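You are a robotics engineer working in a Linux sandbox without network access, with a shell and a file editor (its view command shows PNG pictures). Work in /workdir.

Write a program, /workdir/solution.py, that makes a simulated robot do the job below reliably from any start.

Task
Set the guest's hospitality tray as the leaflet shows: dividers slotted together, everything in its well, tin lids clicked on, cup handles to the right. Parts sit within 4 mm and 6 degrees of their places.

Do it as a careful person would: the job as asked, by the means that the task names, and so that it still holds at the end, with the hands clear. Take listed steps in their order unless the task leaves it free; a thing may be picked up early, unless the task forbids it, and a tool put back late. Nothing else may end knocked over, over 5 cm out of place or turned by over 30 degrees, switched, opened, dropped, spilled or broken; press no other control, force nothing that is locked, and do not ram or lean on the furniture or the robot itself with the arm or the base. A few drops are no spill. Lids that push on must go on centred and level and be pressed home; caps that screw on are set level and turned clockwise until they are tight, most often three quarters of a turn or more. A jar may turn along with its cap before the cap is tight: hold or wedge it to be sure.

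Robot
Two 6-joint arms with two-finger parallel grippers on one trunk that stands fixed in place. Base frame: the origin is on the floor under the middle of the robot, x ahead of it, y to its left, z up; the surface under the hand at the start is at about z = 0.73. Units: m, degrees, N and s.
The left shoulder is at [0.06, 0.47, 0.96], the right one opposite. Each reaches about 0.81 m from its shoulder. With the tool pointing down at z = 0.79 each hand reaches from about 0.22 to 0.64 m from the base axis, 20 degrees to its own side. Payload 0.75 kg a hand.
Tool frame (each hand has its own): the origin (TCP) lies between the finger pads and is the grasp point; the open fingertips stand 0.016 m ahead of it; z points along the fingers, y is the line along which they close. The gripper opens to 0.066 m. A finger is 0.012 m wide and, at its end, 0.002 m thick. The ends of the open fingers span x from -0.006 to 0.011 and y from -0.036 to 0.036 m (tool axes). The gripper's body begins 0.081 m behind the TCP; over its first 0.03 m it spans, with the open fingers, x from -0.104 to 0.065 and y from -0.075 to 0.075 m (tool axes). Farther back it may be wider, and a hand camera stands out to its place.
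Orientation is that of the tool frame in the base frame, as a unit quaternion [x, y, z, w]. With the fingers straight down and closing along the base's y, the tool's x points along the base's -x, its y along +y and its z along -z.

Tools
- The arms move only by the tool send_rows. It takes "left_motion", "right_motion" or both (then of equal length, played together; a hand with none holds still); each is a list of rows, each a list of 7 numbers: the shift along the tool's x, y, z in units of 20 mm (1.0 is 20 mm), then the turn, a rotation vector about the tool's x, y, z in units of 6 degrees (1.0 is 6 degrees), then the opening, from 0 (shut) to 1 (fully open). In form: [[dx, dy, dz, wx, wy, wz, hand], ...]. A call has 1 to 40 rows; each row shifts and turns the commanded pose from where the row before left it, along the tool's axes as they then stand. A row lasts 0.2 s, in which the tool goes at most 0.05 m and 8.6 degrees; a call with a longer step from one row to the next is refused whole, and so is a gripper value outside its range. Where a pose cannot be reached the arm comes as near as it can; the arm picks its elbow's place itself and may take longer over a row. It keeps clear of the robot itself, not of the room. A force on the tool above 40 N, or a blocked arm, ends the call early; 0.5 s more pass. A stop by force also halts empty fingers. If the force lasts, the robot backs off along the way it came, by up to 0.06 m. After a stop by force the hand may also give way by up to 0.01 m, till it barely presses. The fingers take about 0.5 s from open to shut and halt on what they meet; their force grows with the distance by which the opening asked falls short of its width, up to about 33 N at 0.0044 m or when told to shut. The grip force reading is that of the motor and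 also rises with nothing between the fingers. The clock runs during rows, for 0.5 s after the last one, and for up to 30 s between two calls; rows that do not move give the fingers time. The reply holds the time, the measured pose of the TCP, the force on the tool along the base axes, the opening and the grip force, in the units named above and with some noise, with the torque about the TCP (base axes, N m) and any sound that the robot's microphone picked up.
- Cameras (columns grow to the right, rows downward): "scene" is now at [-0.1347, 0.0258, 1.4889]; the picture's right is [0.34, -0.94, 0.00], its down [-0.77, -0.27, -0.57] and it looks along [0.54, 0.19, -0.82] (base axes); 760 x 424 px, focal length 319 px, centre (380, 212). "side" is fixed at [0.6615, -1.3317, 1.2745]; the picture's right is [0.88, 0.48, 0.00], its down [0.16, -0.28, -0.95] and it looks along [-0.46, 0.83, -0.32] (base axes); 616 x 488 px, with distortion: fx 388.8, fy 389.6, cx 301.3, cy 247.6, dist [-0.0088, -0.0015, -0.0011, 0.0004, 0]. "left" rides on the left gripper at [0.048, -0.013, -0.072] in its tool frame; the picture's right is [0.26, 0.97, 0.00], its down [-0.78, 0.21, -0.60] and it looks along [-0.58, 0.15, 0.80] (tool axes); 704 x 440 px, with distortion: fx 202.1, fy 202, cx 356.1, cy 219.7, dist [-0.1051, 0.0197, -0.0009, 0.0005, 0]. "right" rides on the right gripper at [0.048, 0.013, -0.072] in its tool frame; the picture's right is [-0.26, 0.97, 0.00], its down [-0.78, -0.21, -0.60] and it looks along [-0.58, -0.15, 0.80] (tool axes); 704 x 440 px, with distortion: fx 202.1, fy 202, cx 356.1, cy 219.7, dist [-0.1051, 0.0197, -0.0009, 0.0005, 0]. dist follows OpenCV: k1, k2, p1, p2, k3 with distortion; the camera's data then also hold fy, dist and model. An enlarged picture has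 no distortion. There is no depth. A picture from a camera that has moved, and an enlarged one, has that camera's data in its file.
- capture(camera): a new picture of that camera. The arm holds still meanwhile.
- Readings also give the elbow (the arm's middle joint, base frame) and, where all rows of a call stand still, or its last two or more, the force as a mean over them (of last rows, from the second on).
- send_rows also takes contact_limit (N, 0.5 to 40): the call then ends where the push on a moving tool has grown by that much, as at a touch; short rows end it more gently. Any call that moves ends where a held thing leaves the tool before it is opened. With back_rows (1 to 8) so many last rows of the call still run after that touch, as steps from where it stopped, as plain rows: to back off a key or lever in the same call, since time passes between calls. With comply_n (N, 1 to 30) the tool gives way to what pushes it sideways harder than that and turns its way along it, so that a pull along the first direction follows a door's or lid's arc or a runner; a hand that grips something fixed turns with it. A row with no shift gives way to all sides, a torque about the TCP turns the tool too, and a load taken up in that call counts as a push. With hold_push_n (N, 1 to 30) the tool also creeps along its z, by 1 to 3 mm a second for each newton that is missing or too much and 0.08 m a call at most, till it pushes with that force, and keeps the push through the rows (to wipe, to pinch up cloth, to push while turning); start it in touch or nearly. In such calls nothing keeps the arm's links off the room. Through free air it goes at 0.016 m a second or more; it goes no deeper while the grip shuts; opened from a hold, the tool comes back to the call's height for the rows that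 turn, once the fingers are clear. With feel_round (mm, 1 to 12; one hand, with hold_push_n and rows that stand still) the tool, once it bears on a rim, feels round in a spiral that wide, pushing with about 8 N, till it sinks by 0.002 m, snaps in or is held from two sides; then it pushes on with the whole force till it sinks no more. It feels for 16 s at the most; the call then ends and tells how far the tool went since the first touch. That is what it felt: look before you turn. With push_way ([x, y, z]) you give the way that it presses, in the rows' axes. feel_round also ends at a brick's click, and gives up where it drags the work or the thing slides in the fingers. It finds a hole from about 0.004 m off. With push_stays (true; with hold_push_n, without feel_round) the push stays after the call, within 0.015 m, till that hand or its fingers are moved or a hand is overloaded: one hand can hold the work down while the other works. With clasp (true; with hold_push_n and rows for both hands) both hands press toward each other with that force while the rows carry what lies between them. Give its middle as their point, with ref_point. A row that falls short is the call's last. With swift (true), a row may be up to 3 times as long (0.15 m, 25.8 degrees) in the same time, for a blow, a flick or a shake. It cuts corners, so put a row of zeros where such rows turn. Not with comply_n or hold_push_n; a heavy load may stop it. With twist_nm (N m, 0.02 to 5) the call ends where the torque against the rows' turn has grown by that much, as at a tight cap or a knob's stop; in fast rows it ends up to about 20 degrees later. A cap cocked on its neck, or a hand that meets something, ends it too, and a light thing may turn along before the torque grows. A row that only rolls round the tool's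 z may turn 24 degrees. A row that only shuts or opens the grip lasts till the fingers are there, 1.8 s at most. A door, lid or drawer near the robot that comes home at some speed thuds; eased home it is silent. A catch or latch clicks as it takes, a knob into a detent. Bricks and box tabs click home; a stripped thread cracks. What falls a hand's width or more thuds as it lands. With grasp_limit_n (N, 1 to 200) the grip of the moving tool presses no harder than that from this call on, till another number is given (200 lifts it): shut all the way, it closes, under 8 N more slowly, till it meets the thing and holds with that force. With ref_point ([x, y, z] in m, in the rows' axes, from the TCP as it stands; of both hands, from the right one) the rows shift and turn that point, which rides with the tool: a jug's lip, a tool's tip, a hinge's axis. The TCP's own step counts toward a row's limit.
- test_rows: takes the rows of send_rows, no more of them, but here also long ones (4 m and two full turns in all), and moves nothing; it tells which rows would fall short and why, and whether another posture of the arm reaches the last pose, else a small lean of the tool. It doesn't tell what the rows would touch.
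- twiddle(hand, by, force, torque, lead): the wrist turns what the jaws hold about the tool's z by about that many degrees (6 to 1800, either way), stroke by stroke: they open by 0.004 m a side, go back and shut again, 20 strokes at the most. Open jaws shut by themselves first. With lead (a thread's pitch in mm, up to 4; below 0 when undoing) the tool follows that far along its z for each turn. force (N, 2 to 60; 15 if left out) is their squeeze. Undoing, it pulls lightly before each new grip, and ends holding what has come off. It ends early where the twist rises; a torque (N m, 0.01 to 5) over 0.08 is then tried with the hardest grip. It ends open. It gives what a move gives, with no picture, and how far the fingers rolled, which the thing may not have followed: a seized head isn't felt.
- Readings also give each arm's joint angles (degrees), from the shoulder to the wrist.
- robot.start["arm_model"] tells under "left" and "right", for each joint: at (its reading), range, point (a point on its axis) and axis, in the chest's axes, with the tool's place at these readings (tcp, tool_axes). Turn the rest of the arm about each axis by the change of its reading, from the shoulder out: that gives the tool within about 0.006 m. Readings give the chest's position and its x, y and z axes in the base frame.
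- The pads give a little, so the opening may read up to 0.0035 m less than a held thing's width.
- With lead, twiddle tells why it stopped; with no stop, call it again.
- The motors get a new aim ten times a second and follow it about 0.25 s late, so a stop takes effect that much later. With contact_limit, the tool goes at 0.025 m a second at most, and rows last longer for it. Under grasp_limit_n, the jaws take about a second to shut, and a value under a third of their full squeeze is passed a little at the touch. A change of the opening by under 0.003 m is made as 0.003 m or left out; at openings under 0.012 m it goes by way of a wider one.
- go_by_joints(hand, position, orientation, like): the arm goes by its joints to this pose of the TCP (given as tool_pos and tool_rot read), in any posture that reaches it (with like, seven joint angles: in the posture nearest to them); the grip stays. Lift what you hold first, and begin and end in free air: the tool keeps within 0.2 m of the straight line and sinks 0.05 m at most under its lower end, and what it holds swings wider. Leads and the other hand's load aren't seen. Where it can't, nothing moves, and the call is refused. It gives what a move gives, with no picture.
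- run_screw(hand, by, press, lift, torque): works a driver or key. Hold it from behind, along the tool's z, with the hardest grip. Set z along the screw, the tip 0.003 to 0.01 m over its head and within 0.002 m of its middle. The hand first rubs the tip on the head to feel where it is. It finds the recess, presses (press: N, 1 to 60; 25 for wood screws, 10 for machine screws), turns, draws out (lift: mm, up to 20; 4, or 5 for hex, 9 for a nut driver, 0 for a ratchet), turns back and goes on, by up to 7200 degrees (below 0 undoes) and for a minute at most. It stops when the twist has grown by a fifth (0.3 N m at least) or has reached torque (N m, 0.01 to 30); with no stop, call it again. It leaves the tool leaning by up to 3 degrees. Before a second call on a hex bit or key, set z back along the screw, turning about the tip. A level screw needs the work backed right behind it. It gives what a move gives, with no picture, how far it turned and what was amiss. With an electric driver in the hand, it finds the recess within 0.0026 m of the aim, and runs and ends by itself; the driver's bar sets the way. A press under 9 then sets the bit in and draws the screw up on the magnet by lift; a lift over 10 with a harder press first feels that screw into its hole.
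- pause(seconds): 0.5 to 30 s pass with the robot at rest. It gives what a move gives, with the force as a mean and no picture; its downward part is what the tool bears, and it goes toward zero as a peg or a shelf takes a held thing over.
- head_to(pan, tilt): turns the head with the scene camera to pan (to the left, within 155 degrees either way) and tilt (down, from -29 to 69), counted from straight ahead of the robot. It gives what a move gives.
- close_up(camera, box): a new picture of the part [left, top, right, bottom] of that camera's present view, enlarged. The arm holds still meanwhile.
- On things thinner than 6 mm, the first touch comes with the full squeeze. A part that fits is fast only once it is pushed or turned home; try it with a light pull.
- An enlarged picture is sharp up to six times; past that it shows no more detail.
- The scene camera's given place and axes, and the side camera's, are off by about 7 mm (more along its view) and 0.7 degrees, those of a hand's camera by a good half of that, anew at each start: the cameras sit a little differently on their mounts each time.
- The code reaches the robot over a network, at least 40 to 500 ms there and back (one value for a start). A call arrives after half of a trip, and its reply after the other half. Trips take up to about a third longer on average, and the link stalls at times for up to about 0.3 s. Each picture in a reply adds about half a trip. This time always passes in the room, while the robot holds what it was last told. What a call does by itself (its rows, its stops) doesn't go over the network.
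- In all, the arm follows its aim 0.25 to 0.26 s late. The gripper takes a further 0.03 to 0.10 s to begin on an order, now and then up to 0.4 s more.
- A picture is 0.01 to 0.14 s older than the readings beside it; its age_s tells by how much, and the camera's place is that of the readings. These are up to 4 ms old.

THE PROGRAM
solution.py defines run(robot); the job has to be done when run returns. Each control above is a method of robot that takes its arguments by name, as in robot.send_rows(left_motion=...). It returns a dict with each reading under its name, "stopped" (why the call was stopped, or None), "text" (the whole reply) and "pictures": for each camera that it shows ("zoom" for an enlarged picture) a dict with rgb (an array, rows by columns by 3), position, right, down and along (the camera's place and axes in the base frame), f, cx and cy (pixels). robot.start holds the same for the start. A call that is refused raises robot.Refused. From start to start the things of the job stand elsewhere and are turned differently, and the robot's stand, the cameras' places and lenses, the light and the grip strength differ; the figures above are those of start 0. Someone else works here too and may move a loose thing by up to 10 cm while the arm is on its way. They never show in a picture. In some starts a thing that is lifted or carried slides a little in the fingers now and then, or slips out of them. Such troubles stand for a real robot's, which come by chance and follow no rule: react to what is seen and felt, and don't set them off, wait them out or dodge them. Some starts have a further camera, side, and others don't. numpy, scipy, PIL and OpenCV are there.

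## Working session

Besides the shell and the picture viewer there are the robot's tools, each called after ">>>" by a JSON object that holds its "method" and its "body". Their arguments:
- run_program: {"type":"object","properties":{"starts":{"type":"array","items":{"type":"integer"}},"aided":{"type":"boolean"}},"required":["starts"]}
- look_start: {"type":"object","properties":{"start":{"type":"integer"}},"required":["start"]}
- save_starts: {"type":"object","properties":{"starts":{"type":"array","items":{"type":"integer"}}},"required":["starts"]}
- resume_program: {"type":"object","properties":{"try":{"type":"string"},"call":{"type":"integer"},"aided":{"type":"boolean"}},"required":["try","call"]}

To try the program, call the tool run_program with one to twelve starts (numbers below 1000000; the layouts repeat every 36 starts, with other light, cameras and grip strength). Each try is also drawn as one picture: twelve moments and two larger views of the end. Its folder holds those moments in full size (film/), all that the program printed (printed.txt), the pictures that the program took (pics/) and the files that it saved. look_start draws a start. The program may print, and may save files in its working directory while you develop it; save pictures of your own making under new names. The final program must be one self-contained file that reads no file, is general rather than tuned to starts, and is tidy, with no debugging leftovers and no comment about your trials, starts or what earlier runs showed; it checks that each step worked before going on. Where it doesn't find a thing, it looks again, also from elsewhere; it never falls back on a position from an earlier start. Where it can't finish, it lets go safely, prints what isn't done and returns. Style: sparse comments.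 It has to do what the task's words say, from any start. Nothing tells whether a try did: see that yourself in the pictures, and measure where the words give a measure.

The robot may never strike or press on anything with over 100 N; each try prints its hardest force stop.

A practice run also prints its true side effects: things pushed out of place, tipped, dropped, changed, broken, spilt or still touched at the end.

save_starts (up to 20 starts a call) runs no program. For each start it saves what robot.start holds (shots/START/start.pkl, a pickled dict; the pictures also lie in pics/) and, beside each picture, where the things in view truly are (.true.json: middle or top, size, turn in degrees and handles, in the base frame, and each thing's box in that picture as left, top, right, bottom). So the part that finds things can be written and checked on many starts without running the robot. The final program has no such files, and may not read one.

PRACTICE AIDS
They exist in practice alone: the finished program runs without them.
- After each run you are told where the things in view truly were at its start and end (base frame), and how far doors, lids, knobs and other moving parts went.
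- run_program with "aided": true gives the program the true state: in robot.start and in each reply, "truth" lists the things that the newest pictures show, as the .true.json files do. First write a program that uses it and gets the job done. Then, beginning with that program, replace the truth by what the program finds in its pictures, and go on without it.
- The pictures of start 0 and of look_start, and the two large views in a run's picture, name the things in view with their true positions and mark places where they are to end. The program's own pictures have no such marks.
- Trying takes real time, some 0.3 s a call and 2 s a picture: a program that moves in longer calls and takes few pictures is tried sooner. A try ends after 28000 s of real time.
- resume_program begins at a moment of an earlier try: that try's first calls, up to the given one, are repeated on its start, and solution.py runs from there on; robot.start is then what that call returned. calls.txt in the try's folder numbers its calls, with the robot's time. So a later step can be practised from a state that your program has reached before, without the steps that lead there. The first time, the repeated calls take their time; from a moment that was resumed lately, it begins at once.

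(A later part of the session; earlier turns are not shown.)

```bash
cd /workdir && cat src/30_shapes* src/35_kinds*
```

```text
# Shapes give the edges that an eye would see. Their measures are in mm, each in its own frame with z up from its foot.
FLOOR, FOAM, RIM, POSTS = 7.55, 14.0, 24.5, 26.0
INNER, OUTER = (172.5, 102.5), (180.0, 110.0)
BLOCK = ((87.1, -99.8, FOAM), (170.2, -3.65, 24.0))
CROSSING, GROOVE = (82.05, 14.3), 2.57
WELLS = {
    "mild capsule": [(107.1, -77.7, 13.54), (149.1, -77.7, 13.54)],
    "strong capsule": [(107.1, -23.7, 13.54), (149.1, -23.7, 13.54)],
    "milk": [(-46.0, -7.75, 13.65), (-46.0, -82.75, 13.65)],
    "green tin": [(-13.0, 59.25, 24.8)],
    "red tin": [(48.0, 59.25, 24.8)],
    "sugar bowl": [(128.0, 59.25, 25.0)],
    "saucer": [(-116.0, -44.75, 29.0), (24.0, -44.75, 29.0)],
    "bottle": [(-140.0, 59.25, 27.78), (-76.0, 59.25, 27.78)],
}


def ring(r, z, step, x=0.0, y=0.0):
    """Points of a level circle, their tangents and their outward directions."""
    a = np.linspace(0, 2 * np.pi, max(12, int(2 * np.pi * r / step)), endpoint=False)
    out = np.stack([np.cos(a), np.sin(a), 0 * a], -1)
    return out * r + (x, y, z), np.cross(UP, out), out


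def line(a, b, step):
    a, b = np.array(a, float), np.array(b, float)
    n = max(1, int(norm(b - a) / step))
    return a + (b - a) * ((np.arange(n) + 0.5) / n)[:, None], np.tile(unit(b - a), (n, 1))


def joined(parts):
    return np.vstack([p[0] for p in parts]), np.vstack([p[1] for p in parts])


def towards(P, eye, z):
    """Where the sight lines from P to the eye pass height z."""
    return P + (eye - P) * (z - P[:, 2:]) / np.maximum(eye[2] - P[:, 2:], 1e-3)


def behind_box(P, eye, lo, hi):
    d = eye - P
    d = np.where(np.abs(d) < 1e-9, 1e-9, d)
    a, b = (np.array(lo) - P) / d, (np.array(hi) - P) / d
    enter, leave = np.minimum(a, b).max(1), np.maximum(a, b).min(1)
    return (enter < leave) & (leave > 0) & (enter < 1)


def corners(lo, hi):
    return np.array([(x, y, z) for x in (lo[0], hi[0]) for y in (lo[1], hi[1]) for z in (lo[2], hi[2])], float)


class Shape:
    level = -1.0

    def outline(self, eye, step):
        P, t = self.edges(eye / MM, step / MM)
        P = P * MM
        return P[P[:, 2] > self.level], t[P[:, 2] > self.level]

    def sunk_to(self, level):
        """The same shape without the edges that a well hides."""
        shape = copy.copy(self)
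        shape.level = level + 0.7 * MM if level > 0.7 * MM else -1.0
        return shape


class TrayShape(Shape):
    """x runs to the guest's right and y away from the guest."""

    size, height = 360 * MM, POSTS * MM
    skin = np.array([(x, y, z) for x in np.linspace(-180, 180, 19) for y in np.linspace(-110, 110, 12) for z in (0, POSTS)]) * MM
    hulls = []

    def edges(self, eye, step):
        (ix, iy), (gx, gy), ((x0, y0, _), (x1, y1, top)) = INNER, CROSSING, BLOCK
        parts, rim = [], []
        for kind, wells in WELLS.items():
            mouth, bottom = (top, FOAM) if "capsule" in kind else (FOAM, FLOOR)
            for x, y, r in wells:
                P, t, _ = ring(r, bottom, step, x, y)
                ok = np.linalg.norm(towards(P, eye, mouth)[:, :2] - (x, y), axis=1) < r - 0.3
                (parts if mouth == FOAM else rim).extend([ring(r, mouth, step, x, y), (P[ok], t[ok])])
        for s in (-1, 1):
            parts += [line((a, gy + s * GROOVE, FOAM), (b, gy + s * GROOVE, FOAM), step) for a, b in ((8 - ix, gx - 4), (gx + 4, ix - 8))]
            parts += [line((gx + s * GROOVE, a, FOAM), (gx + s * GROOVE, b, FOAM), step) for a, b in ((-iy, gy - 4), (gy + 4, iy))]
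            parts += [line((-ix, s * iy, FOAM), (gx, s * iy, FOAM), step), line((s * ix, gy + 12, FOAM), (s * ix, iy, FOAM), step)]
        parts.append(line((-ix, -iy, FOAM), (-ix, gy - 12, FOAM), step))
        P, t = joined(parts)
        ok = ~behind_box(P, eye, (x0 - 1, y0 - 1, FOAM), (x1 + 1, y1 + 1, top))
        block = [(x0, y0, top), (x1, y0, top), (x1, y1, top), (x0, y1, top)]
        P, t = joined([(P[ok], t[ok])] + rim + [line(block[i - 1], block[i], step) for i in range(4)])
        ok = (np.abs(towards(P, eye, RIM)[:, :2]) < np.array(INNER) - 0.5).all(1)
        parts = [(P[ok], t[ok])]
        ox, oy, oz = OUTER[0] - 0.4, OUTER[1] - 0.5, RIM + 0.45
        for s in (-1, 1):
            parts += [line((-ix, s * iy, RIM), (ix, s * iy, RIM), step), line((s * ix, -iy, RIM), (s * ix, iy, RIM), step)]
            if s * eye[1] < oy:
                parts.append(line((-ox, s * oy, oz), (ox, s * oy, oz), step))
            if s * eye[0] < ox:
                parts.append(line((s * ox, -oy, oz), (s * ox, oy, oz), step))
        return joined(parts)


class Turned(Shape):
    """A round thing: its outer profile, the circles and flanks that show as edges, and circles seen through a mouth."""

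    def __init__(self, profile, circles, flanks=(), sunk=()):
        self.profile = np.array(profile, float)
        self.circles = [(*c, 0, 0)[:4] for c in circles]
        self.flanks, self.sunk = flanks, sunk
        self.radius, self.height = self.profile.max(0) * MM
        self.size = max(2 * self.radius, self.height)
        self.levels = np.unique(np.r_[np.linspace(0, self.profile[-1, 1], 14), self.profile[:, 1]])
        self.skin = np.vstack([ring(r, z, min(r * 0.4, 10))[0] for r, z in self.profile]) * MM
        self.hulls = [self.skin]
        wide = self.levels[self.width(self.levels) > 0.62 * self.radius / MM].max()
        self.tiers = [(0, self.radius, wide * MM), (0, self.width(self.levels[self.levels > wide]).max(initial=0) * MM, self.height)]

    def width(self, z):
        return np.interp(z, self.profile[:, 1], self.profile[:, 0])

    def hides(self, P, eye):
        rise = eye[2] - P[:, 2:]
        s = (self.levels - P[:, 2:]) / np.where(np.abs(rise) < 1e-3, 1e-3, rise)
        Q = P[:, None, :2] + s[..., None] * (eye[:2] - P[:, None, :2])
        return ((s > 1e-6) & (s < 1) & (np.linalg.norm(Q, axis=-1) < self.width(self.levels) - 0.25)).any(1)

    def edges(self, eye, step):
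        parts = []
        for r, z, round_r, round_z in self.circles:
            P, t, out = ring(r, z, step)
            facing = ((eye - P) * out).sum(1)
            # Seen from near by, a rounded edge is sharp only where it is the outline.
            ok = ~self.hides(P, eye) & ((facing * round_z <= 0) | (step > 1.4 * round_r))
            a = np.arctan2(np.abs(facing), abs(eye[2] - z))[:, None]
            parts.append(((P + out * round_r * (np.cos(a) - 1) + UP * round_z * (np.sin(a) - 1))[ok], t[ok]))
        far, way = np.hypot(*eye[:2]), np.arctan2(eye[1], eye[0])
        for z0, z1 in self.flanks:
            n = max(2, int((z1 - z0) / step / 1.3))
            z = z0 + (z1 - z0) * (np.arange(n) + 0.5) / n
            r, slope = self.width(z), (self.width(z + 0.3) - self.width(z - 0.3)) / 0.6
            c = (r + slope * (eye[2] - z)) / max(far, 1e-3)
            z, r, slope, c = (v[np.abs(c) < 0.95] for v in (z, r, slope, c))
            for side in (-1, 1):
                a = way + side * np.arccos(c)
                P = np.stack([r * np.cos(a), r * np.sin(a), z], -1)
                ok = ~self.hides(P, eye)
                parts.append((P[ok], unit(np.cross(np.stack([np.cos(a), np.sin(a), -slope], -1), eye - P))[ok]))
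        for r, z, mouth, top in self.sunk:
            P, t, _ = ring(r, z, step)
            ok = (np.linalg.norm(towards(P, eye, top)[:, :2], axis=1) < mouth - 0.3) & (eye[2] > top)
            parts.append((P[ok], t[ok]))
        return joined(parts)


class Cup(Turned):
    """A round thing with a handle, a bent rod on the side of x."""

    HANDLE = np.array([(28.6, 0, 45.65), (39.1, 0, 45.4), (43.3, 0, 42.1), (43.3, 0, 26.5), (38.5, 0, 24.3), (26.5, 0, 20.35)])
    ROD = 3.13

    def __init__(self, *arguments):
        super().__init__(*arguments)
        rod = np.vstack([self.HANDLE + self.ROD * d for d in np.vstack([np.eye(3), -np.eye(3)])]) * MM
        self.hulls, self.skin = [self.skin, rod], np.vstack([self.skin, rod])
        self.tiers += [(x * MM, 6 * MM, 51 * MM) for x in (33, 39, 45)]

    def handle(self, eye, step):
        P, t = joined([line(a, b, step / 1.5) for a, b in zip(self.HANDLE, self.HANDLE[1:])])
        side = unit(np.cross(t, eye - P)) * self.ROD
        E, t = np.vstack([P + side, P - side]), np.vstack([t, t])
        sight = unit(eye - E)
        apart = np.linalg.norm(np.cross(P[None] - E[:, None], sight[:, None]), axis=-1).min(1)
        ok = ~self.hides(E, eye) & (apart > 0.85 * self.ROD)
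        return E[ok], t[ok]

    def edges(self, eye, step):
        return joined([super().edges(eye, step), self.handle(eye, step)])


class Divider(Shape):
    """A board along x with a slot from its upper or lower edge; it may stand in a holder (length, width, height)."""

    def __init__(self, length, slot, slot_up, holder=None):
        self.size, self.radius, self.height = length * MM, length / 2 * MM, 34 * MM
        self.slot, self.slot_up = slot, slot_up
        half, a, b = length / 2, slot - GROOVE, slot + GROOVE
        notch = [(b, 34), (b, 17), (a, 17), (a, 34)] if slot_up else [(b, 0), (b, 17), (a, 17), (a, 0)]
        face = [(half, 0), (half, 34), *notch, (-half, 34), (-half, 0)] if slot_up else [(half, 34), (half, 0), *notch, (-half, 0), (-half, 34)]
        self.lines = [((p[0], y, p[1]), (q[0], y, q[1])) for y in (-2, 2) for p, q in zip(face, face[1:] + face[:1])]
        self.lines += [((x, -2, z), (x, 2, z)) for x, z in face]
        bridge = (0, 17) if slot_up else (17, 34)
        self.boxes = [((-half, -2, 0), (a, 2, 34)), ((b, -2, 0), (half, 2, 34)), ((-half, -2, bridge[0]), (half, 2, bridge[1]))]
        self.hulls = [corners((-half, -2, 0), (half, 2, 34)) * MM]
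        self.skin = np.array([(x, y, z) for x in np.linspace(-half, half, 24) for y in (-2, 2) for z in (0, 34)]) * MM
        if holder:
            x, y, z = holder[0] / 2, holder[1] / 2, holder[2]
            self.boxes.append(((-x, -y, -4), (x, y, z)))

    def notch(self):
        """The same board with only its slot's edges."""
        part = copy.copy(self)
        part.lines, part.size = [(a, b) for a, b in self.lines if max(abs(a[0] - self.slot), abs(b[0] - self.slot)) < 4], 20 * MM
        return part

    def edges(self, eye, step):
        # Edges across the length are few, so they are sampled more closely.
        P, t = joined([line(a, b, step if a[0] != b[0] else step / 3) for a, b in self.lines])
        ok = ~np.any([behind_box(P, eye, np.add(lo, 0.02), np.subtract(hi, 0.02)) for lo, hi in self.boxes], 0)
        return P[ok], t[ok]


class Sheet(Shape):
    """The leaflet: it rises along z from the middle of its lower edge, and x points behind it."""

    size, height, half, lean = 420 * MM, 297 * MM, 210 * MM, 27 * DEG
    skin = corners((0, -half, 0), (0, half, height))

    def edges(self, eye, step):
        y, z = self.half / MM, self.height / MM
        return joined([line((0, -y, 0), (0, y, 0), step), line((0, -y, 0), (0, -y, z), step), line((0, y, 0), (0, y, z), step)])


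class Fingers(Shape):
    """The fingers in the tool's frame."""

    size = 30 * MM
    BULK = [(7.8, 0, 16.7), (-1.7, 0, 16.3), (-13, 3, -15), (7.8, 2.4, 16.7), (12.9, 12.8, -8), (-24, 5, -55), (9, 30, -27),
            (19, 32, -40), (21, 33, -49), (15, 34, -56), (-17, 6, -60)]

    def __init__(self, opening):
        self.half = opening / 2 / MM
        self.hulls = [(np.array(self.BULK) + (0, self.half, 0)) * (1, s, 1) * MM for s in (-1, 1)]

    def edges(self, eye, step):
        a, b, c, d, e = np.array([(7.79, 0.26, 16.73), (-1.71, 0.08, 16.32), (-12.99, 3.21, -15), (12.88, 12.79, -8), (7.79, 2.39, 16.73)]) + (0, self.half, 0)
        return joined([line((p + (q - p) * 0.1) * (1, s, 1), (p + (q - p) * 0.92) * (1, s, 1), norm(q - p) / n)
                       for s in (-1, 1) for p, q, n in ((a, b, 12), (b, c, 24), (e, d, 24))])


class Kind:
    """A sort of part: its shape, a ring (radius, height) that shows its colour, and its grip (height, width, force)."""

    def __init__(self, name, shape, ring=None, colour=None, grip=None, loose=1.0):
        self.name, self.shape, self.ring, self.colour, self.loose = name, shape, ring, colour, loose * MM
        self.round = type(shape) is Turned
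        if grip:
            self.grip_height, self.grip_width, self.grip_force = grip[0] * MM, grip[1] * MM, grip[2]


def portion(foot, waist, top, height):
    rings, flange = [(r, height) for r in (top, 11.27, 9.97, 4.47)], height - 1.7
    return Turned([(foot, 0), (waist, flange - 0.01), (16.02, flange), (16.02, height)], [(foot, 0.8), (16.02, flange), *rings], [(2, flange - 2)])


CAPSULE, MILK = portion(11.45, 12.88, 16.02, 28.75), portion(12.4, 14.18, 15.5, 26.6)
TIN = Turned([(24.07, 0), (24.07, 49.7), (22.53, 50.05), (22.53, 59.75)],
             [(24.07, 1), (24.07, 49.7), (22.53, 50.07), (22.53, 59.75, 2.2, 2.2), (21.38, 59.751)], [(2, 48), (52, 57)])
LID = Turned([(24.03, 0), (24.03, 14.87)], [(24.03, 0), (24.03, 14.87, 1.76, 1.76)], [(1, 13)])
BOWL = Turned([(24.14, 0), (24.2, 9), (26.7, 16), (27.3, 28), (28.1, 45.7)], [(24.14, 0.9), (24.98, 45.7), (28.1, 45.7)], [(2, 8)], [(21.03, 4.7, 24.98, 45.7)])
BOWL_LID = Turned([(23, 0), (23, 6.3), (28.07, 6.31), (28.07, 9.26), (6.7, 13.3), (7.5, 27.6)],
                  [(7.5, 27.6, 2.7, 2.7), (28.07, 6.32), (28.07, 9.26, 1.2, 1.2)], [(15, 25)])
SAUCER = Turned([(28, 0), (28, 7), (53.3, 18), (53.3, 19.7)], [(53.3, 19.7)], [], [(22.35, 11.7, 53.3, 19.7), (20.9, 7.7, 22.35, 11.7)])
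CUP_LINES = ([(18.7, 0), (20.55, 5), (24.86, 11), (26.8, 20), (29, 35), (29.44, 56)], [(18.7, 0), (26.32, 56), (29.44, 56)],
             [(6, 54)], [(16.73, 5.7, 26.32, 56)])
CUP = Cup(*CUP_LINES)
BODIES = {CUP: Turned(*CUP_LINES)}
BOTTLE = Turned([(27.4, 0), (27.4, 95), (22.5, 115), (13, 130), (13, 139.39), (15.55, 139.4), (15.55, 156.3)],
                [(27.4, 0, 4.4, -4.4), (27.4, 36.2), (27.4, 44.9), (27.4, 78.2), (15.55, 139.4), (15.55, 156.3, 2.4, 2.4)], [(5, 128), (140, 153)])
WHITE, BLUE, WOOD = (0.0, 0.02), (-0.42, -0.58), (0.25, 0.47)
KINDS = {kind.name: kind for kind in [
    Kind("tray", TrayShape()),
    Kind("long divider", Divider(342, CROSSING[0], True), grip=(27, 4, 40), loose=0.55),
    Kind("short divider", Divider(202, CROSSING[1], False), grip=(27, 4, 40), loose=0.55),
    Kind("mild capsule", CAPSULE, (13.6, 28.75), (0.45, 0.62), (25, 32, 14), 2.0),
    Kind("strong capsule", CAPSULE, (13.6, 28.75), (0.35, -0.5), (25, 32, 14), 2.0),
    Kind("milk", MILK, (13.3, 26.6), BLUE, (23, 32, 14), 1.3),
    Kind("green tin", TIN, (24.07, 45), (-0.45, -0.05), (42, 48, 25), 0.9),
    Kind("red tin", TIN, (24.07, 45), (0.6, 0.35), (42, 48, 25), 0.9),
    Kind("sugar bowl", BOWL, (26.4, 45.7), WHITE, (38, 56, 25), 1.1),
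    Kind("green lid", LID, (15, 14.87), (-0.55, -0.05), (11.5, 48, 20), 0.8),
    Kind("red lid", LID, (15, 14.87), (0.72, 0.35), (11.5, 48, 20), 0.8),
    Kind("sugar lid", BOWL_LID, (22, 10.2), WHITE, (23, 15, 25), 1.8),
    Kind("saucer", SAUCER, (42, 19.7), WHITE, (0, 33, 30), 1.0),
    Kind("cup", CUP, (28, 56), WHITE, (46, 59, 25), 2.0),
    Kind("bottle", BOTTLE, (9, 156.3), BLUE, (149, 31, 40), 0.7)]}
HOLDERS = {"long divider": (220, 35, 10), "short divider": (130, 35, 10)}


class Thing:
    """A part as far as it is known; `seat` is its place on the tray once it is there."""

    def __init__(self, kind, T, cov, shape=None):
        self.kind, self.T, self.cov, self.shape = kind, T, cov, shape or kind.shape
        self.seat, self.hidden = None, 0.0

    @property
    def middle(self):
        return apply(self.T, (0, 0, self.shape.height / 2))
```

```bash
cd /workdir && cat src/40_arm*
```

```text
class Trouble(Exception):
    """A step did not work; the state of the job has to be looked at again."""


def turn_z(a):
    c, s, o = np.cos(a), np.sin(a), np.zeros_like(a)
    return np.moveaxis(np.array([[c, -s, o], [s, c, o], [o, o, o + 1]]), (0, 1), (-2, -1))


def turn_y(a):
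    c, s, o = np.cos(a), np.sin(a), np.zeros_like(a)
    return np.moveaxis(np.array([[c, o, s], [o, o + 1, o], [-s, o, c]]), (0, 1), (-2, -1))


def hand_down(yaw, lean=0.0):
    """The tool pointing down, leaning by so much towards the side away from its camera, which is the side of yaw."""
    return rot((0, 0, yaw)) @ rot((0, np.pi - lean, 0))


class Chain:
    """Kinematics in plain angles: waist, shoulder from upright, elbow from straight, and the wrist's roll, pitch, roll."""

    USED = [0, 1, 3, 4, 5, 6]

    def __init__(self, model, chest):
        at, limits = (np.radians(model[k])[self.USED] for k in ("at", "range"))
        points, axes = np.array(model["point"])[self.USED] + chest, unit(np.array(model["axis"])[self.USED])
        T = pose(np.add(model["tcp"], chest), square(np.array(model["tool_axes"]).T))

        def off_axis(p, i):
            return norm(np.cross(p - points[i], axes[i]))

        self.base = np.r_[points[0, :2], points[1, 2]]
        self.upper, self.hand = off_axis(self.base, 2), off_axis(T[:3, 3], 4)
        self.fore = off_axis(T[:3, 3] - self.hand * T[:3, 2], 2)
        self.reach, self.roll = self.upper + self.fore, 0.0
        q = self.solve(T)
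        self.sign = np.sign((self.forward(q)[1][3:].T * axes).sum(1))
        self.zero = at - self.sign * q
        self.low, self.high = np.sort((limits - self.zero[:, None]) * self.sign[:, None]).T
        self.roll = (self.low[5] + self.high[5]) / 2

    def forward(self, q):
        """The tool's pose and its Jacobian."""
        R, p, origins, axes = np.eye(3), self.base, [], []
        for a, k, length in zip(q, (2, 1, 1, 2, 1, 2), (0, self.upper, self.fore, 0, self.hand, 0)):
            origins.append(p)
            axes.append(R[:, k])
            R = R @ rot(np.eye(3)[k] * a)
            p = p + R[:, 2] * length
        return pose(p, R), np.vstack([np.cross(axes, p - np.array(origins)).T, np.array(axes).T])

    def links(self, q):
        """The elbow's and the wrist's places and the tool's pose, for one set of angles or many."""
        R = turn_z(q[..., 0]) @ turn_y(q[..., 1])
        elbow = self.base + R[..., 2] * self.upper
        R = R @ turn_y(q[..., 2])
        wrist = elbow + R[..., 2] * self.fore
        T = np.zeros(q.shape[:-1] + (4, 4))
        T[..., :3, :3] = R @ turn_z(q[..., 3]) @ turn_y(q[..., 4]) @ turn_z(q[..., 5])
        T[..., :3, 3], T[..., 3, 3] = wrist + T[..., :3, 2] * self.hand, 1
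        return elbow, wrist, T

    def solve(self, T):
        """Joint angles for one pose or many; the elbow comes out straight where the pose is too far."""
        w = T[..., :3, 3] - self.hand * T[..., :3, 2] - self.base
        far = np.linalg.norm(w, axis=-1)
        waist = np.arctan2(w[..., 1], w[..., 0])
        elbow = np.arccos(np.clip((far ** 2 - self.upper ** 2 - self.fore ** 2) / (2 * self.upper * self.fore), -1, 1))
        shoulder = np.arccos(w[..., 2] / far) - np.arctan2(self.fore * np.sin(elbow), self.upper + self.fore * np.cos(elbow))
        R = np.swapaxes(turn_z(waist) @ turn_y(shoulder + elbow), -1, -2) @ T[..., :3, :3]
        roll = self.roll + wrap(np.arctan2(R[..., 2, 1], -R[..., 2, 0]) - self.roll)
        return np.stack([waist, shoulder, elbow, np.arctan2(R[..., 1, 2], R[..., 0, 2]), np.arccos(np.clip(R[..., 2, 2], -1, 1)), roll], -1)

    def room(self, q):
        """How far, in radians, the angles keep from their limits, a straight or folded elbow and a straight wrist."""
        to_limits = np.minimum(q - self.low, self.high - q).min(-1) - 1.5 * DEG
        return np.minimum.reduce([to_limits, q[..., 2] - 14 * DEG, 136 * DEG - q[..., 2], q[..., 4] - 14 * DEG, 100 * DEG - np.abs(q[..., 3])])

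    def levers(self, q):
        """Gravity's lever about each joint."""
        fore = self.fore * np.sin(q[..., 1] + q[..., 2])
        hand = self.hand / 2 * np.sin(q[..., 1] + q[..., 2] + q[..., 4])
        return np.stack([0 * fore, self.upper * np.sin(q[..., 1]) + fore + hand, fore + hand, 0 * fore, hand, 0 * fore], -1)


class Play:
    """How far a joint's aim has to lead it before friction lets it turn; it is learnt as the arm moves.

    Each joint has a dead band with a middle and a half width. Both have a fixed part, a part that grows with
    gravity's lever, and a part that holds only nearby."""

    GUESS = np.array([[0, 0, 0.19, 0], [-1.4, -3, 1.2, 1.6], [-0.37, -1, 0.5, 0.8], [0, 0, 0.17, 0], [-0.05, 0, 0.28, 0], [0, 0, 0.22, 0]]) * DEG
    DOUBT = np.array([[0.05, 0, 0.1, 0], [0.4, 1.5, 0.4, 1], [0.3, 1.5, 0.2, 1], [0.05, 0, 0.1, 0], [0.1, 1, 0.1, 0.5], [0.05, 0, 0.1, 0]]) * DEG
    NEARBY = np.array([[0.02, 0.02], [0.1, 0.08], [0.08, 0.07], [0.03, 0.03], [0.04, 0.04], [0.02, 0.02]]) * DEG
    NOISE = np.array([0.05, 0.1, 0.18, 0.1, 0.17, 0.15]) * DEG

    def __init__(self, chain):
        self.chain, self.x = chain, np.c_[self.GUESS, np.zeros((6, 2))]
        self.P = np.array([np.diag(row ** 2) for row in np.c_[self.DOUBT, self.NEARBY]])

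    def terms(self, q, way):
        lever, way = self.chain.levers(q) - (0, 0.5, 0.3, 0, 0, 0), way * np.ones(6)
        return np.stack([np.ones(6), lever, way, way * lever, np.ones(6), way], -1)

    def lead(self, q, way):
        return q + (self.terms(q, way) * self.x).sum(1)

    def fade(self, keep):
        self.x[:, 4:] *= keep
        self.P[:, 4:] *= keep
        self.P[:, :, 4:] *= keep
        self.P[:, [4, 5], [4, 5]] += (1 - keep ** 2) * self.NEARBY ** 2

    def learn(self, start, q, aim, way):
        """Takes in where the joints came to rest after they were sent these ways."""
        miss = aim - self.lead(q, way)
        stuck = (q - start) * way < 0.02 * DEG
        for j in np.flatnonzero((way != 0) & ~(stuck & (miss * way < 0))):
            H = self.terms(q, way)[j]
            S = H @ self.P[j] @ H + self.NOISE[j] ** 2
            K = self.P[j] @ H / S
            self.x[j] += K * np.clip(miss[j], -3 * np.sqrt(S), 3 * np.sqrt(S))
            self.P[j] -= np.outer(K, K) * S


class Arm:
    """One arm. It learns from its camera where its hand truly is, and makes up for the friction of its joints."""

    # Unknowns: joint offsets, sag, the world's shift, the hand's shift on the wrist, and an error that holds only nearby.
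    OFFSET, SAG, WORLD, WRIST, NEARBY = (slice(6 * i, 6 * i + 6) for i in range(5))
    NEARBY_COV = spread(0.35, 0.1)
    STIFFNESS = np.array([90.0, 200.0, 200.0, 25.0, 70.0, 8.0])
    SCATTER = np.array([0.07, 0.1, 0.15, 0.1, 0.09, 0.09]) * DEG

    def __init__(self, link, name):
        self.link, self.name = link, name
        start = link.robot.start
        self.chain = Chain(start["arm_model"][name], np.array(start["chest position"]))
        self.x = np.zeros(30)
        self.P = block_diag(np.diag((np.array([1.2, 0.7, 0.7, 2.8, 2.0, 2.8]) * DEG) ** 2), np.eye(6) * (1.5 * DEG) ** 2,
                            spread(7, np.array([0.15, 0.15, 0.8])), spread(0.4, 0.4), self.NEARBY_COV)
        self.q = self.angles(start)
        self.play, self.aim, self.opening = Play(self.chain), None, 1.0
        self.held, self.hold, self.hold_cov = None, None, None
        self.mount, self.lens = None, None

    @property
    def width(self):
        return self.link.state[self.name + "_gripper_width"]

    @property
    def force(self):
        return np.array(self.link.state[self.name + "_wrist_force"])

    @property
    def pose(self):
        return self.truly(self.q)

    def angles(self, state):
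        q = (np.radians(state[self.name + "_joint angles"])[Chain.USED] - self.chain.zero) * self.chain.sign
        read = pose(state[self.name + "_tool_pos"], Rotation.from_quat(state[self.name + "_tool_rot"]).as_matrix())
        T, J = self.chain.forward(q)
        w = np.array([20000, 20000, 20000, 1700, 1700, 1700])
        return q + np.linalg.lstsq(np.vstack([J * w[:, None], 2000 * np.eye(6)]), np.r_[gap(read, T) * w, np.zeros(6)], rcond=None)[0]

    def moved_to(self, q):
        far = norm((q - self.q) * (0.5, 0.5, 0.4, 0.2, 0.2, 0.05))
        keep = np.exp(-far / 0.08)
        self.play.fade(np.exp(-far / 0.1))
        self.x[self.NEARBY] *= keep
        self.P[self.NEARBY] *= keep
        self.P[:, self.NEARBY] *= keep
        self.P[self.NEARBY, self.NEARBY] += (1 - keep ** 2) * self.NEARBY_COV
        self.q = q

    def frames(self):
        world = pose(MIDDLE) @ nudge(np.eye(4), self.x[self.WORLD]) @ pose(-MIDDLE)
        return world, nudge(np.eye(4), self.x[self.WRIST])

    def truly(self, q):
        world, wrist = self.frames()
        T = world @ self.chain.links(q + self.x[self.OFFSET] + self.x[self.SAG] * self.chain.levers(q))[2] @ wrist
        T[..., :3, 3] += self.x[self.NEARBY][:3]
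        T[..., :3, :3] = rot(self.x[self.NEARBY][3:]) @ T[..., :3, :3]
        return T

    def joints(self, T):
        """The readings at which the hand is truly at T (one pose or many)."""
        world, wrist = self.frames()
        T = np.array(T, float)
        T[..., :3, 3] -= self.x[self.NEARBY][:3]
        T[..., :3, :3] = rot(-self.x[self.NEARBY][3:]) @ T[..., :3, :3]
        q = self.chain.solve(inv(world) @ T @ inv(wrist)) - self.x[self.OFFSET]
        return q - self.x[self.SAG] * self.chain.levers(q - self.x[self.SAG] * self.chain.levers(q))

    def room(self, q):
        return np.minimum(self.chain.room(q), q[..., 2] + self.x[2] - 14 * DEG)

    def within_reach(self, T):
        """Joint angles for poses, each drawn towards the shoulder as far as it must be."""
        inward = unit((self.chain.base - T[:, :3, 3] + self.chain.hand * T[:, :3, 2]) * (1, 1, 0))
        tries = np.repeat(T[:, None], 60, 1)
        tries[..., :3, 3] += inward[:, None] * (np.arange(60) * 2 * MM)[:, None]
        q = self.joints(tries)
        return q[np.arange(len(T)), np.minimum(self.room(q), -1e-9).argmax(1)]

    def sensitivity(self):
        """How the hand's pose changes with the unknowns."""
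        T, J = self.chain.forward(self.q + self.x[self.OFFSET])
        return np.hstack([J, J * self.chain.levers(self.q), carry(T[:3, 3] - MIDDLE), block_diag(T[:3, :3], T[:3, :3]), np.eye(6)])

    def learn(self, H, S, fit, seen):
        """Takes in that a thing, expected with covariance S, was seen shifted by `seen`."""
        K = self.P @ H.T @ np.linalg.inv(S)
        self.x = self.x + K @ seen
        self.P = self.P - K @ (S - fit.cov) @ K.T

    @contextlib.contextmanager
    def strained(self):
        """While the arm bears on something it bends, and what its camera shows then holds only for that moment."""
        x, P = self.x.copy(), self.P.copy()
        self.P[self.NEARBY, self.NEARBY] += spread(np.array([1, 1, 2]), 0.3)
        try:
            yield
        finally:
            self.x, self.P = x, P

    def move(self, name, **arguments):
        reply = self.link.call(name, **arguments)
        if reply["stopped"]:
            self.aim = None
            raise Trouble(f"the {self.name} arm was stopped: {reply['stopped']}")

    def rows(self, aims, **options):
        """Moves the commanded pose through these joint angles, one row each where the step allows it."""
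        rows, at = [], self.chain.forward(self.q if self.aim is None else self.aim)[0]
        for q in aims:
            d = gap(self.chain.forward(q)[0], at)
            n = int(max(norm(d[:3]) / 0.045, norm(d[3:]) / (8 * DEG))) + 1
            for _ in range(n):
                rows.append([*(at[:3, :3].T @ d[:3] / n / 0.02), *(at[:3, :3].T @ d[3:] / n / (6 * DEG)), self.opening])
                at = nudge(at, d / n)
        for i in range(0, len(rows), 40):
            self.move("send_rows", **{self.name + "_motion": np.array(rows[i:i + 40]).tolist()}, **options)
        self.aim = aims[-1]

    def go(self, aim):
        """Sets the joints' aims exactly; for short ways only."""
        aim = np.clip(aim, self.chain.low + 0.05 * DEG, self.chain.high - 0.05 * DEG)
        aim[2] = max(aim[2], 4 * DEG)
        T, like = self.chain.forward(aim)[0], np.insert(np.degrees(self.chain.zero + self.chain.sign * aim), 2, 0)
        try:
            self.move("go_by_joints", hand=self.name, position=T[:3, 3].tolist(), like=like.tolist(),
                      orientation=Rotation.from_matrix(T[:3, :3]).as_quat().tolist())
            self.aim = aim
        except self.link.robot.Refused:
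            self.rows([aim])

    def relax(self):
        self.go(self.play.lead(self.q, 0))

    def step(self, q, free=True):
        """A short move to joint angles. The play is taken up first, so that the joints start together."""
        way = np.sign(q - self.q) * (np.abs(q - self.q) > 0.02 * DEG)
        ready, centre = self.play.lead(self.q, way), self.play.lead(self.q, 0)
        if self.aim is None or ((ready - self.aim) * way > np.array([0.5, 0.5, 0.5, 0.7, 0.7, 0.5]) * DEG).any():
            self.go(ready - np.minimum(np.abs(ready - centre), 0.25 * DEG) * way)
        start = self.q
        self.go(self.play.lead(q, way))
        if free:
            self.play.learn(start, self.q, self.aim, way)

    def sweep(self, path):
        """Takes the joints through a path, one row for each of its points."""
        if self.aim is None:
            self.relax()
        ways = np.tanh(np.diff(np.vstack([self.q, path]), axis=0) / (0.04 * DEG))
        if len(path) > 1:
            self.rows([self.play.lead(q, way) for q, way in zip(path[:-1], ways)])
        self.step(path[-1])

    def straight(self, T, stride=0.012, free=True):
        start = self.pose
        d = gap(T, start)
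        n = int(max(norm(d[:3]) / stride, norm(d[3:]) / (5 * DEG))) + 1
        for k in range(1, n + 1):
            self.step(self.within_reach(nudge(start, d * k / n)[None])[0], free)

    def correction(self, T, point, allowed):
        """The joints' step towards T. It uses only joints that do more good than their own scatter does harm.

        The miss is measured at `point`, a frame in the tool, against what is allowed there (mm and degrees)."""
        now = self.pose
        at = now @ point
        W = block_diag(at[:3, :3].T, at[:3, :3].T) / (np.array(allowed) * np.repeat([MM, DEG], 3))[:, None]
        miss = W @ gap(T @ point, at)
        J = W @ carry(at[:3, 3] - now[:3, 3]) @ self.chain.forward(self.q + self.x[self.OFFSET])[1]
        harm = ((J * self.SCATTER) ** 2).sum(0)
        best, step = miss @ miss, np.zeros(6)
        for subset in range(1, 64):
            use = (subset >> np.arange(6) & 1).astype(bool)
            d = np.linalg.solve(J[:, use].T @ J[:, use] + np.eye(use.sum()) * 10, J[:, use].T @ miss)
            cost = norm(miss - J[:, use] @ d) ** 2 + 0.7 * harm[use].sum()
            if cost < best:
                best, step = cost, np.zeros(6)
                step[use] = d
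        return step, norm(miss)

    def settle(self, T, point, allowed, tries=5):
        for _ in range(tries):
            step, miss = self.correction(T, point, allowed)
            if miss < 1.3 or not step.any():
                break
            self.step(self.q + step)

    def grip(self, width, force=None):
        """Sets the fingers while the arm rests."""
        self.opening = float(np.clip(width / SPAN, 0, 1))
        rows = [[0, 0, 0, 0, 0, 0, self.opening]] * (6 if force else 2)
        self.link.call("send_rows", **{self.name + "_motion": rows}, **({"grasp_limit_n": force} if force else {}))

    def push(self, force):
        """Bears down with a force, by aiming each joint ahead as far as its spring needs."""
        twist = self.chain.forward(self.q)[1][2] * -force
        self.go(self.play.lead(self.q, np.tanh(twist / 0.3)) + twist / self.STIFFNESS)

    def picture(self):
        """A picture of the hand's camera, with the fingers marked as blind. The first ones show where the camera sits."""
        view = View(self.link.call("capture", camera=self.name)["pictures"][self.name])
        if self.mount is None:
            told = inv(self.chain.forward(self.q)[0]) @ view.told
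            fit = locate(Fingers(self.width), np.eye(4), spread(np.array([3.5, 3.5, 5]), 0.35), [(view, told, None)], keep=5)
            if not fit.good(0.7):
                raise Trouble(f"the {self.name} camera does not show its fingers")
            self.mount, self.lens = inv(fit.T) @ told, view
        return self.blinded(view)

    def enlarged(self, points, margin=8):
        """A close-up of these points."""
        uv = self.lens.pixels(apply(inv(self.pose @ self.mount), points))
        zoom = View(self.link.call("close_up", camera=self.name, box=self.lens.box(uv, margin))["pictures"]["zoom"])
        return self.blinded(zoom)

    def blinded(self, view):
        view.T = self.pose @ self.mount
        for hull in Fingers(self.width).hulls:
            view.cover(view.blind, apply(inv(self.mount), hull), view.f[0] / 50)
        return view


class Link:
    """The way to the robot; it keeps the newest readings."""

    def __init__(self, robot):
        self.robot, self.state, self.arms = robot, robot.start, []
        self.arms = [Arm(self, name) for name in ("left", "right")]

    def call(self, name, **arguments):
        reply = getattr(self.robot, name)(**arguments)
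        if "left_tool_pos" in reply:
            self.state = reply
            for arm in self.arms:
                arm.moved_to(arm.angles(reply))
        return reply

    def panorama(self, points, f=1280):
        """Close-ups of the scene camera, joined into one sharp picture that shows these points."""
        whole = self.call("capture", camera="scene")["pictures"]["scene"]
        view = View(whole)
        size, k = np.array([view.w, view.h]), f / view.f[0]
        tile = np.rint(size / k).astype(int)
        uv = view.project(points)
        count = np.ceil(np.ptp(uv, axis=0) / (tile - 2) - 0.1).clip(1, size // tile).astype(int)
        span = count * (tile - 2) + 2
        corner = np.clip((uv.min(0) + uv.max(0) - span) / 2, 0, size - span).astype(int)
        centre = (view.c + 0.5 - corner) * k
        rgb = np.zeros((int(span[1] * k), int(span[0] * k), 3), np.uint8)
        for at in np.ndindex(*count):
            low = corner + np.array(at) * (tile - 2)
            part = View(self.call("close_up", camera="scene", box=[*low.tolist(), *(low + tile).tolist()])["pictures"]["zoom"])
            M = np.c_[np.diag(f / part.f), centre - 0.5 - part.c * f / part.f]
            shown = cv2.warpAffine(np.ones((part.h, part.w), np.uint8), M, rgb.shape[1::-1], flags=cv2.INTER_NEAREST) > 0
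            rgb[shown] = cv2.warpAffine(part.rgb, M, rgb.shape[1::-1], flags=cv2.INTER_CUBIC, borderMode=cv2.BORDER_REPLICATE)[shown]
        return View(dict(whole, rgb=rgb, f=f, fy=f, cx=centre[0], cy=centre[1], dist=None))
```

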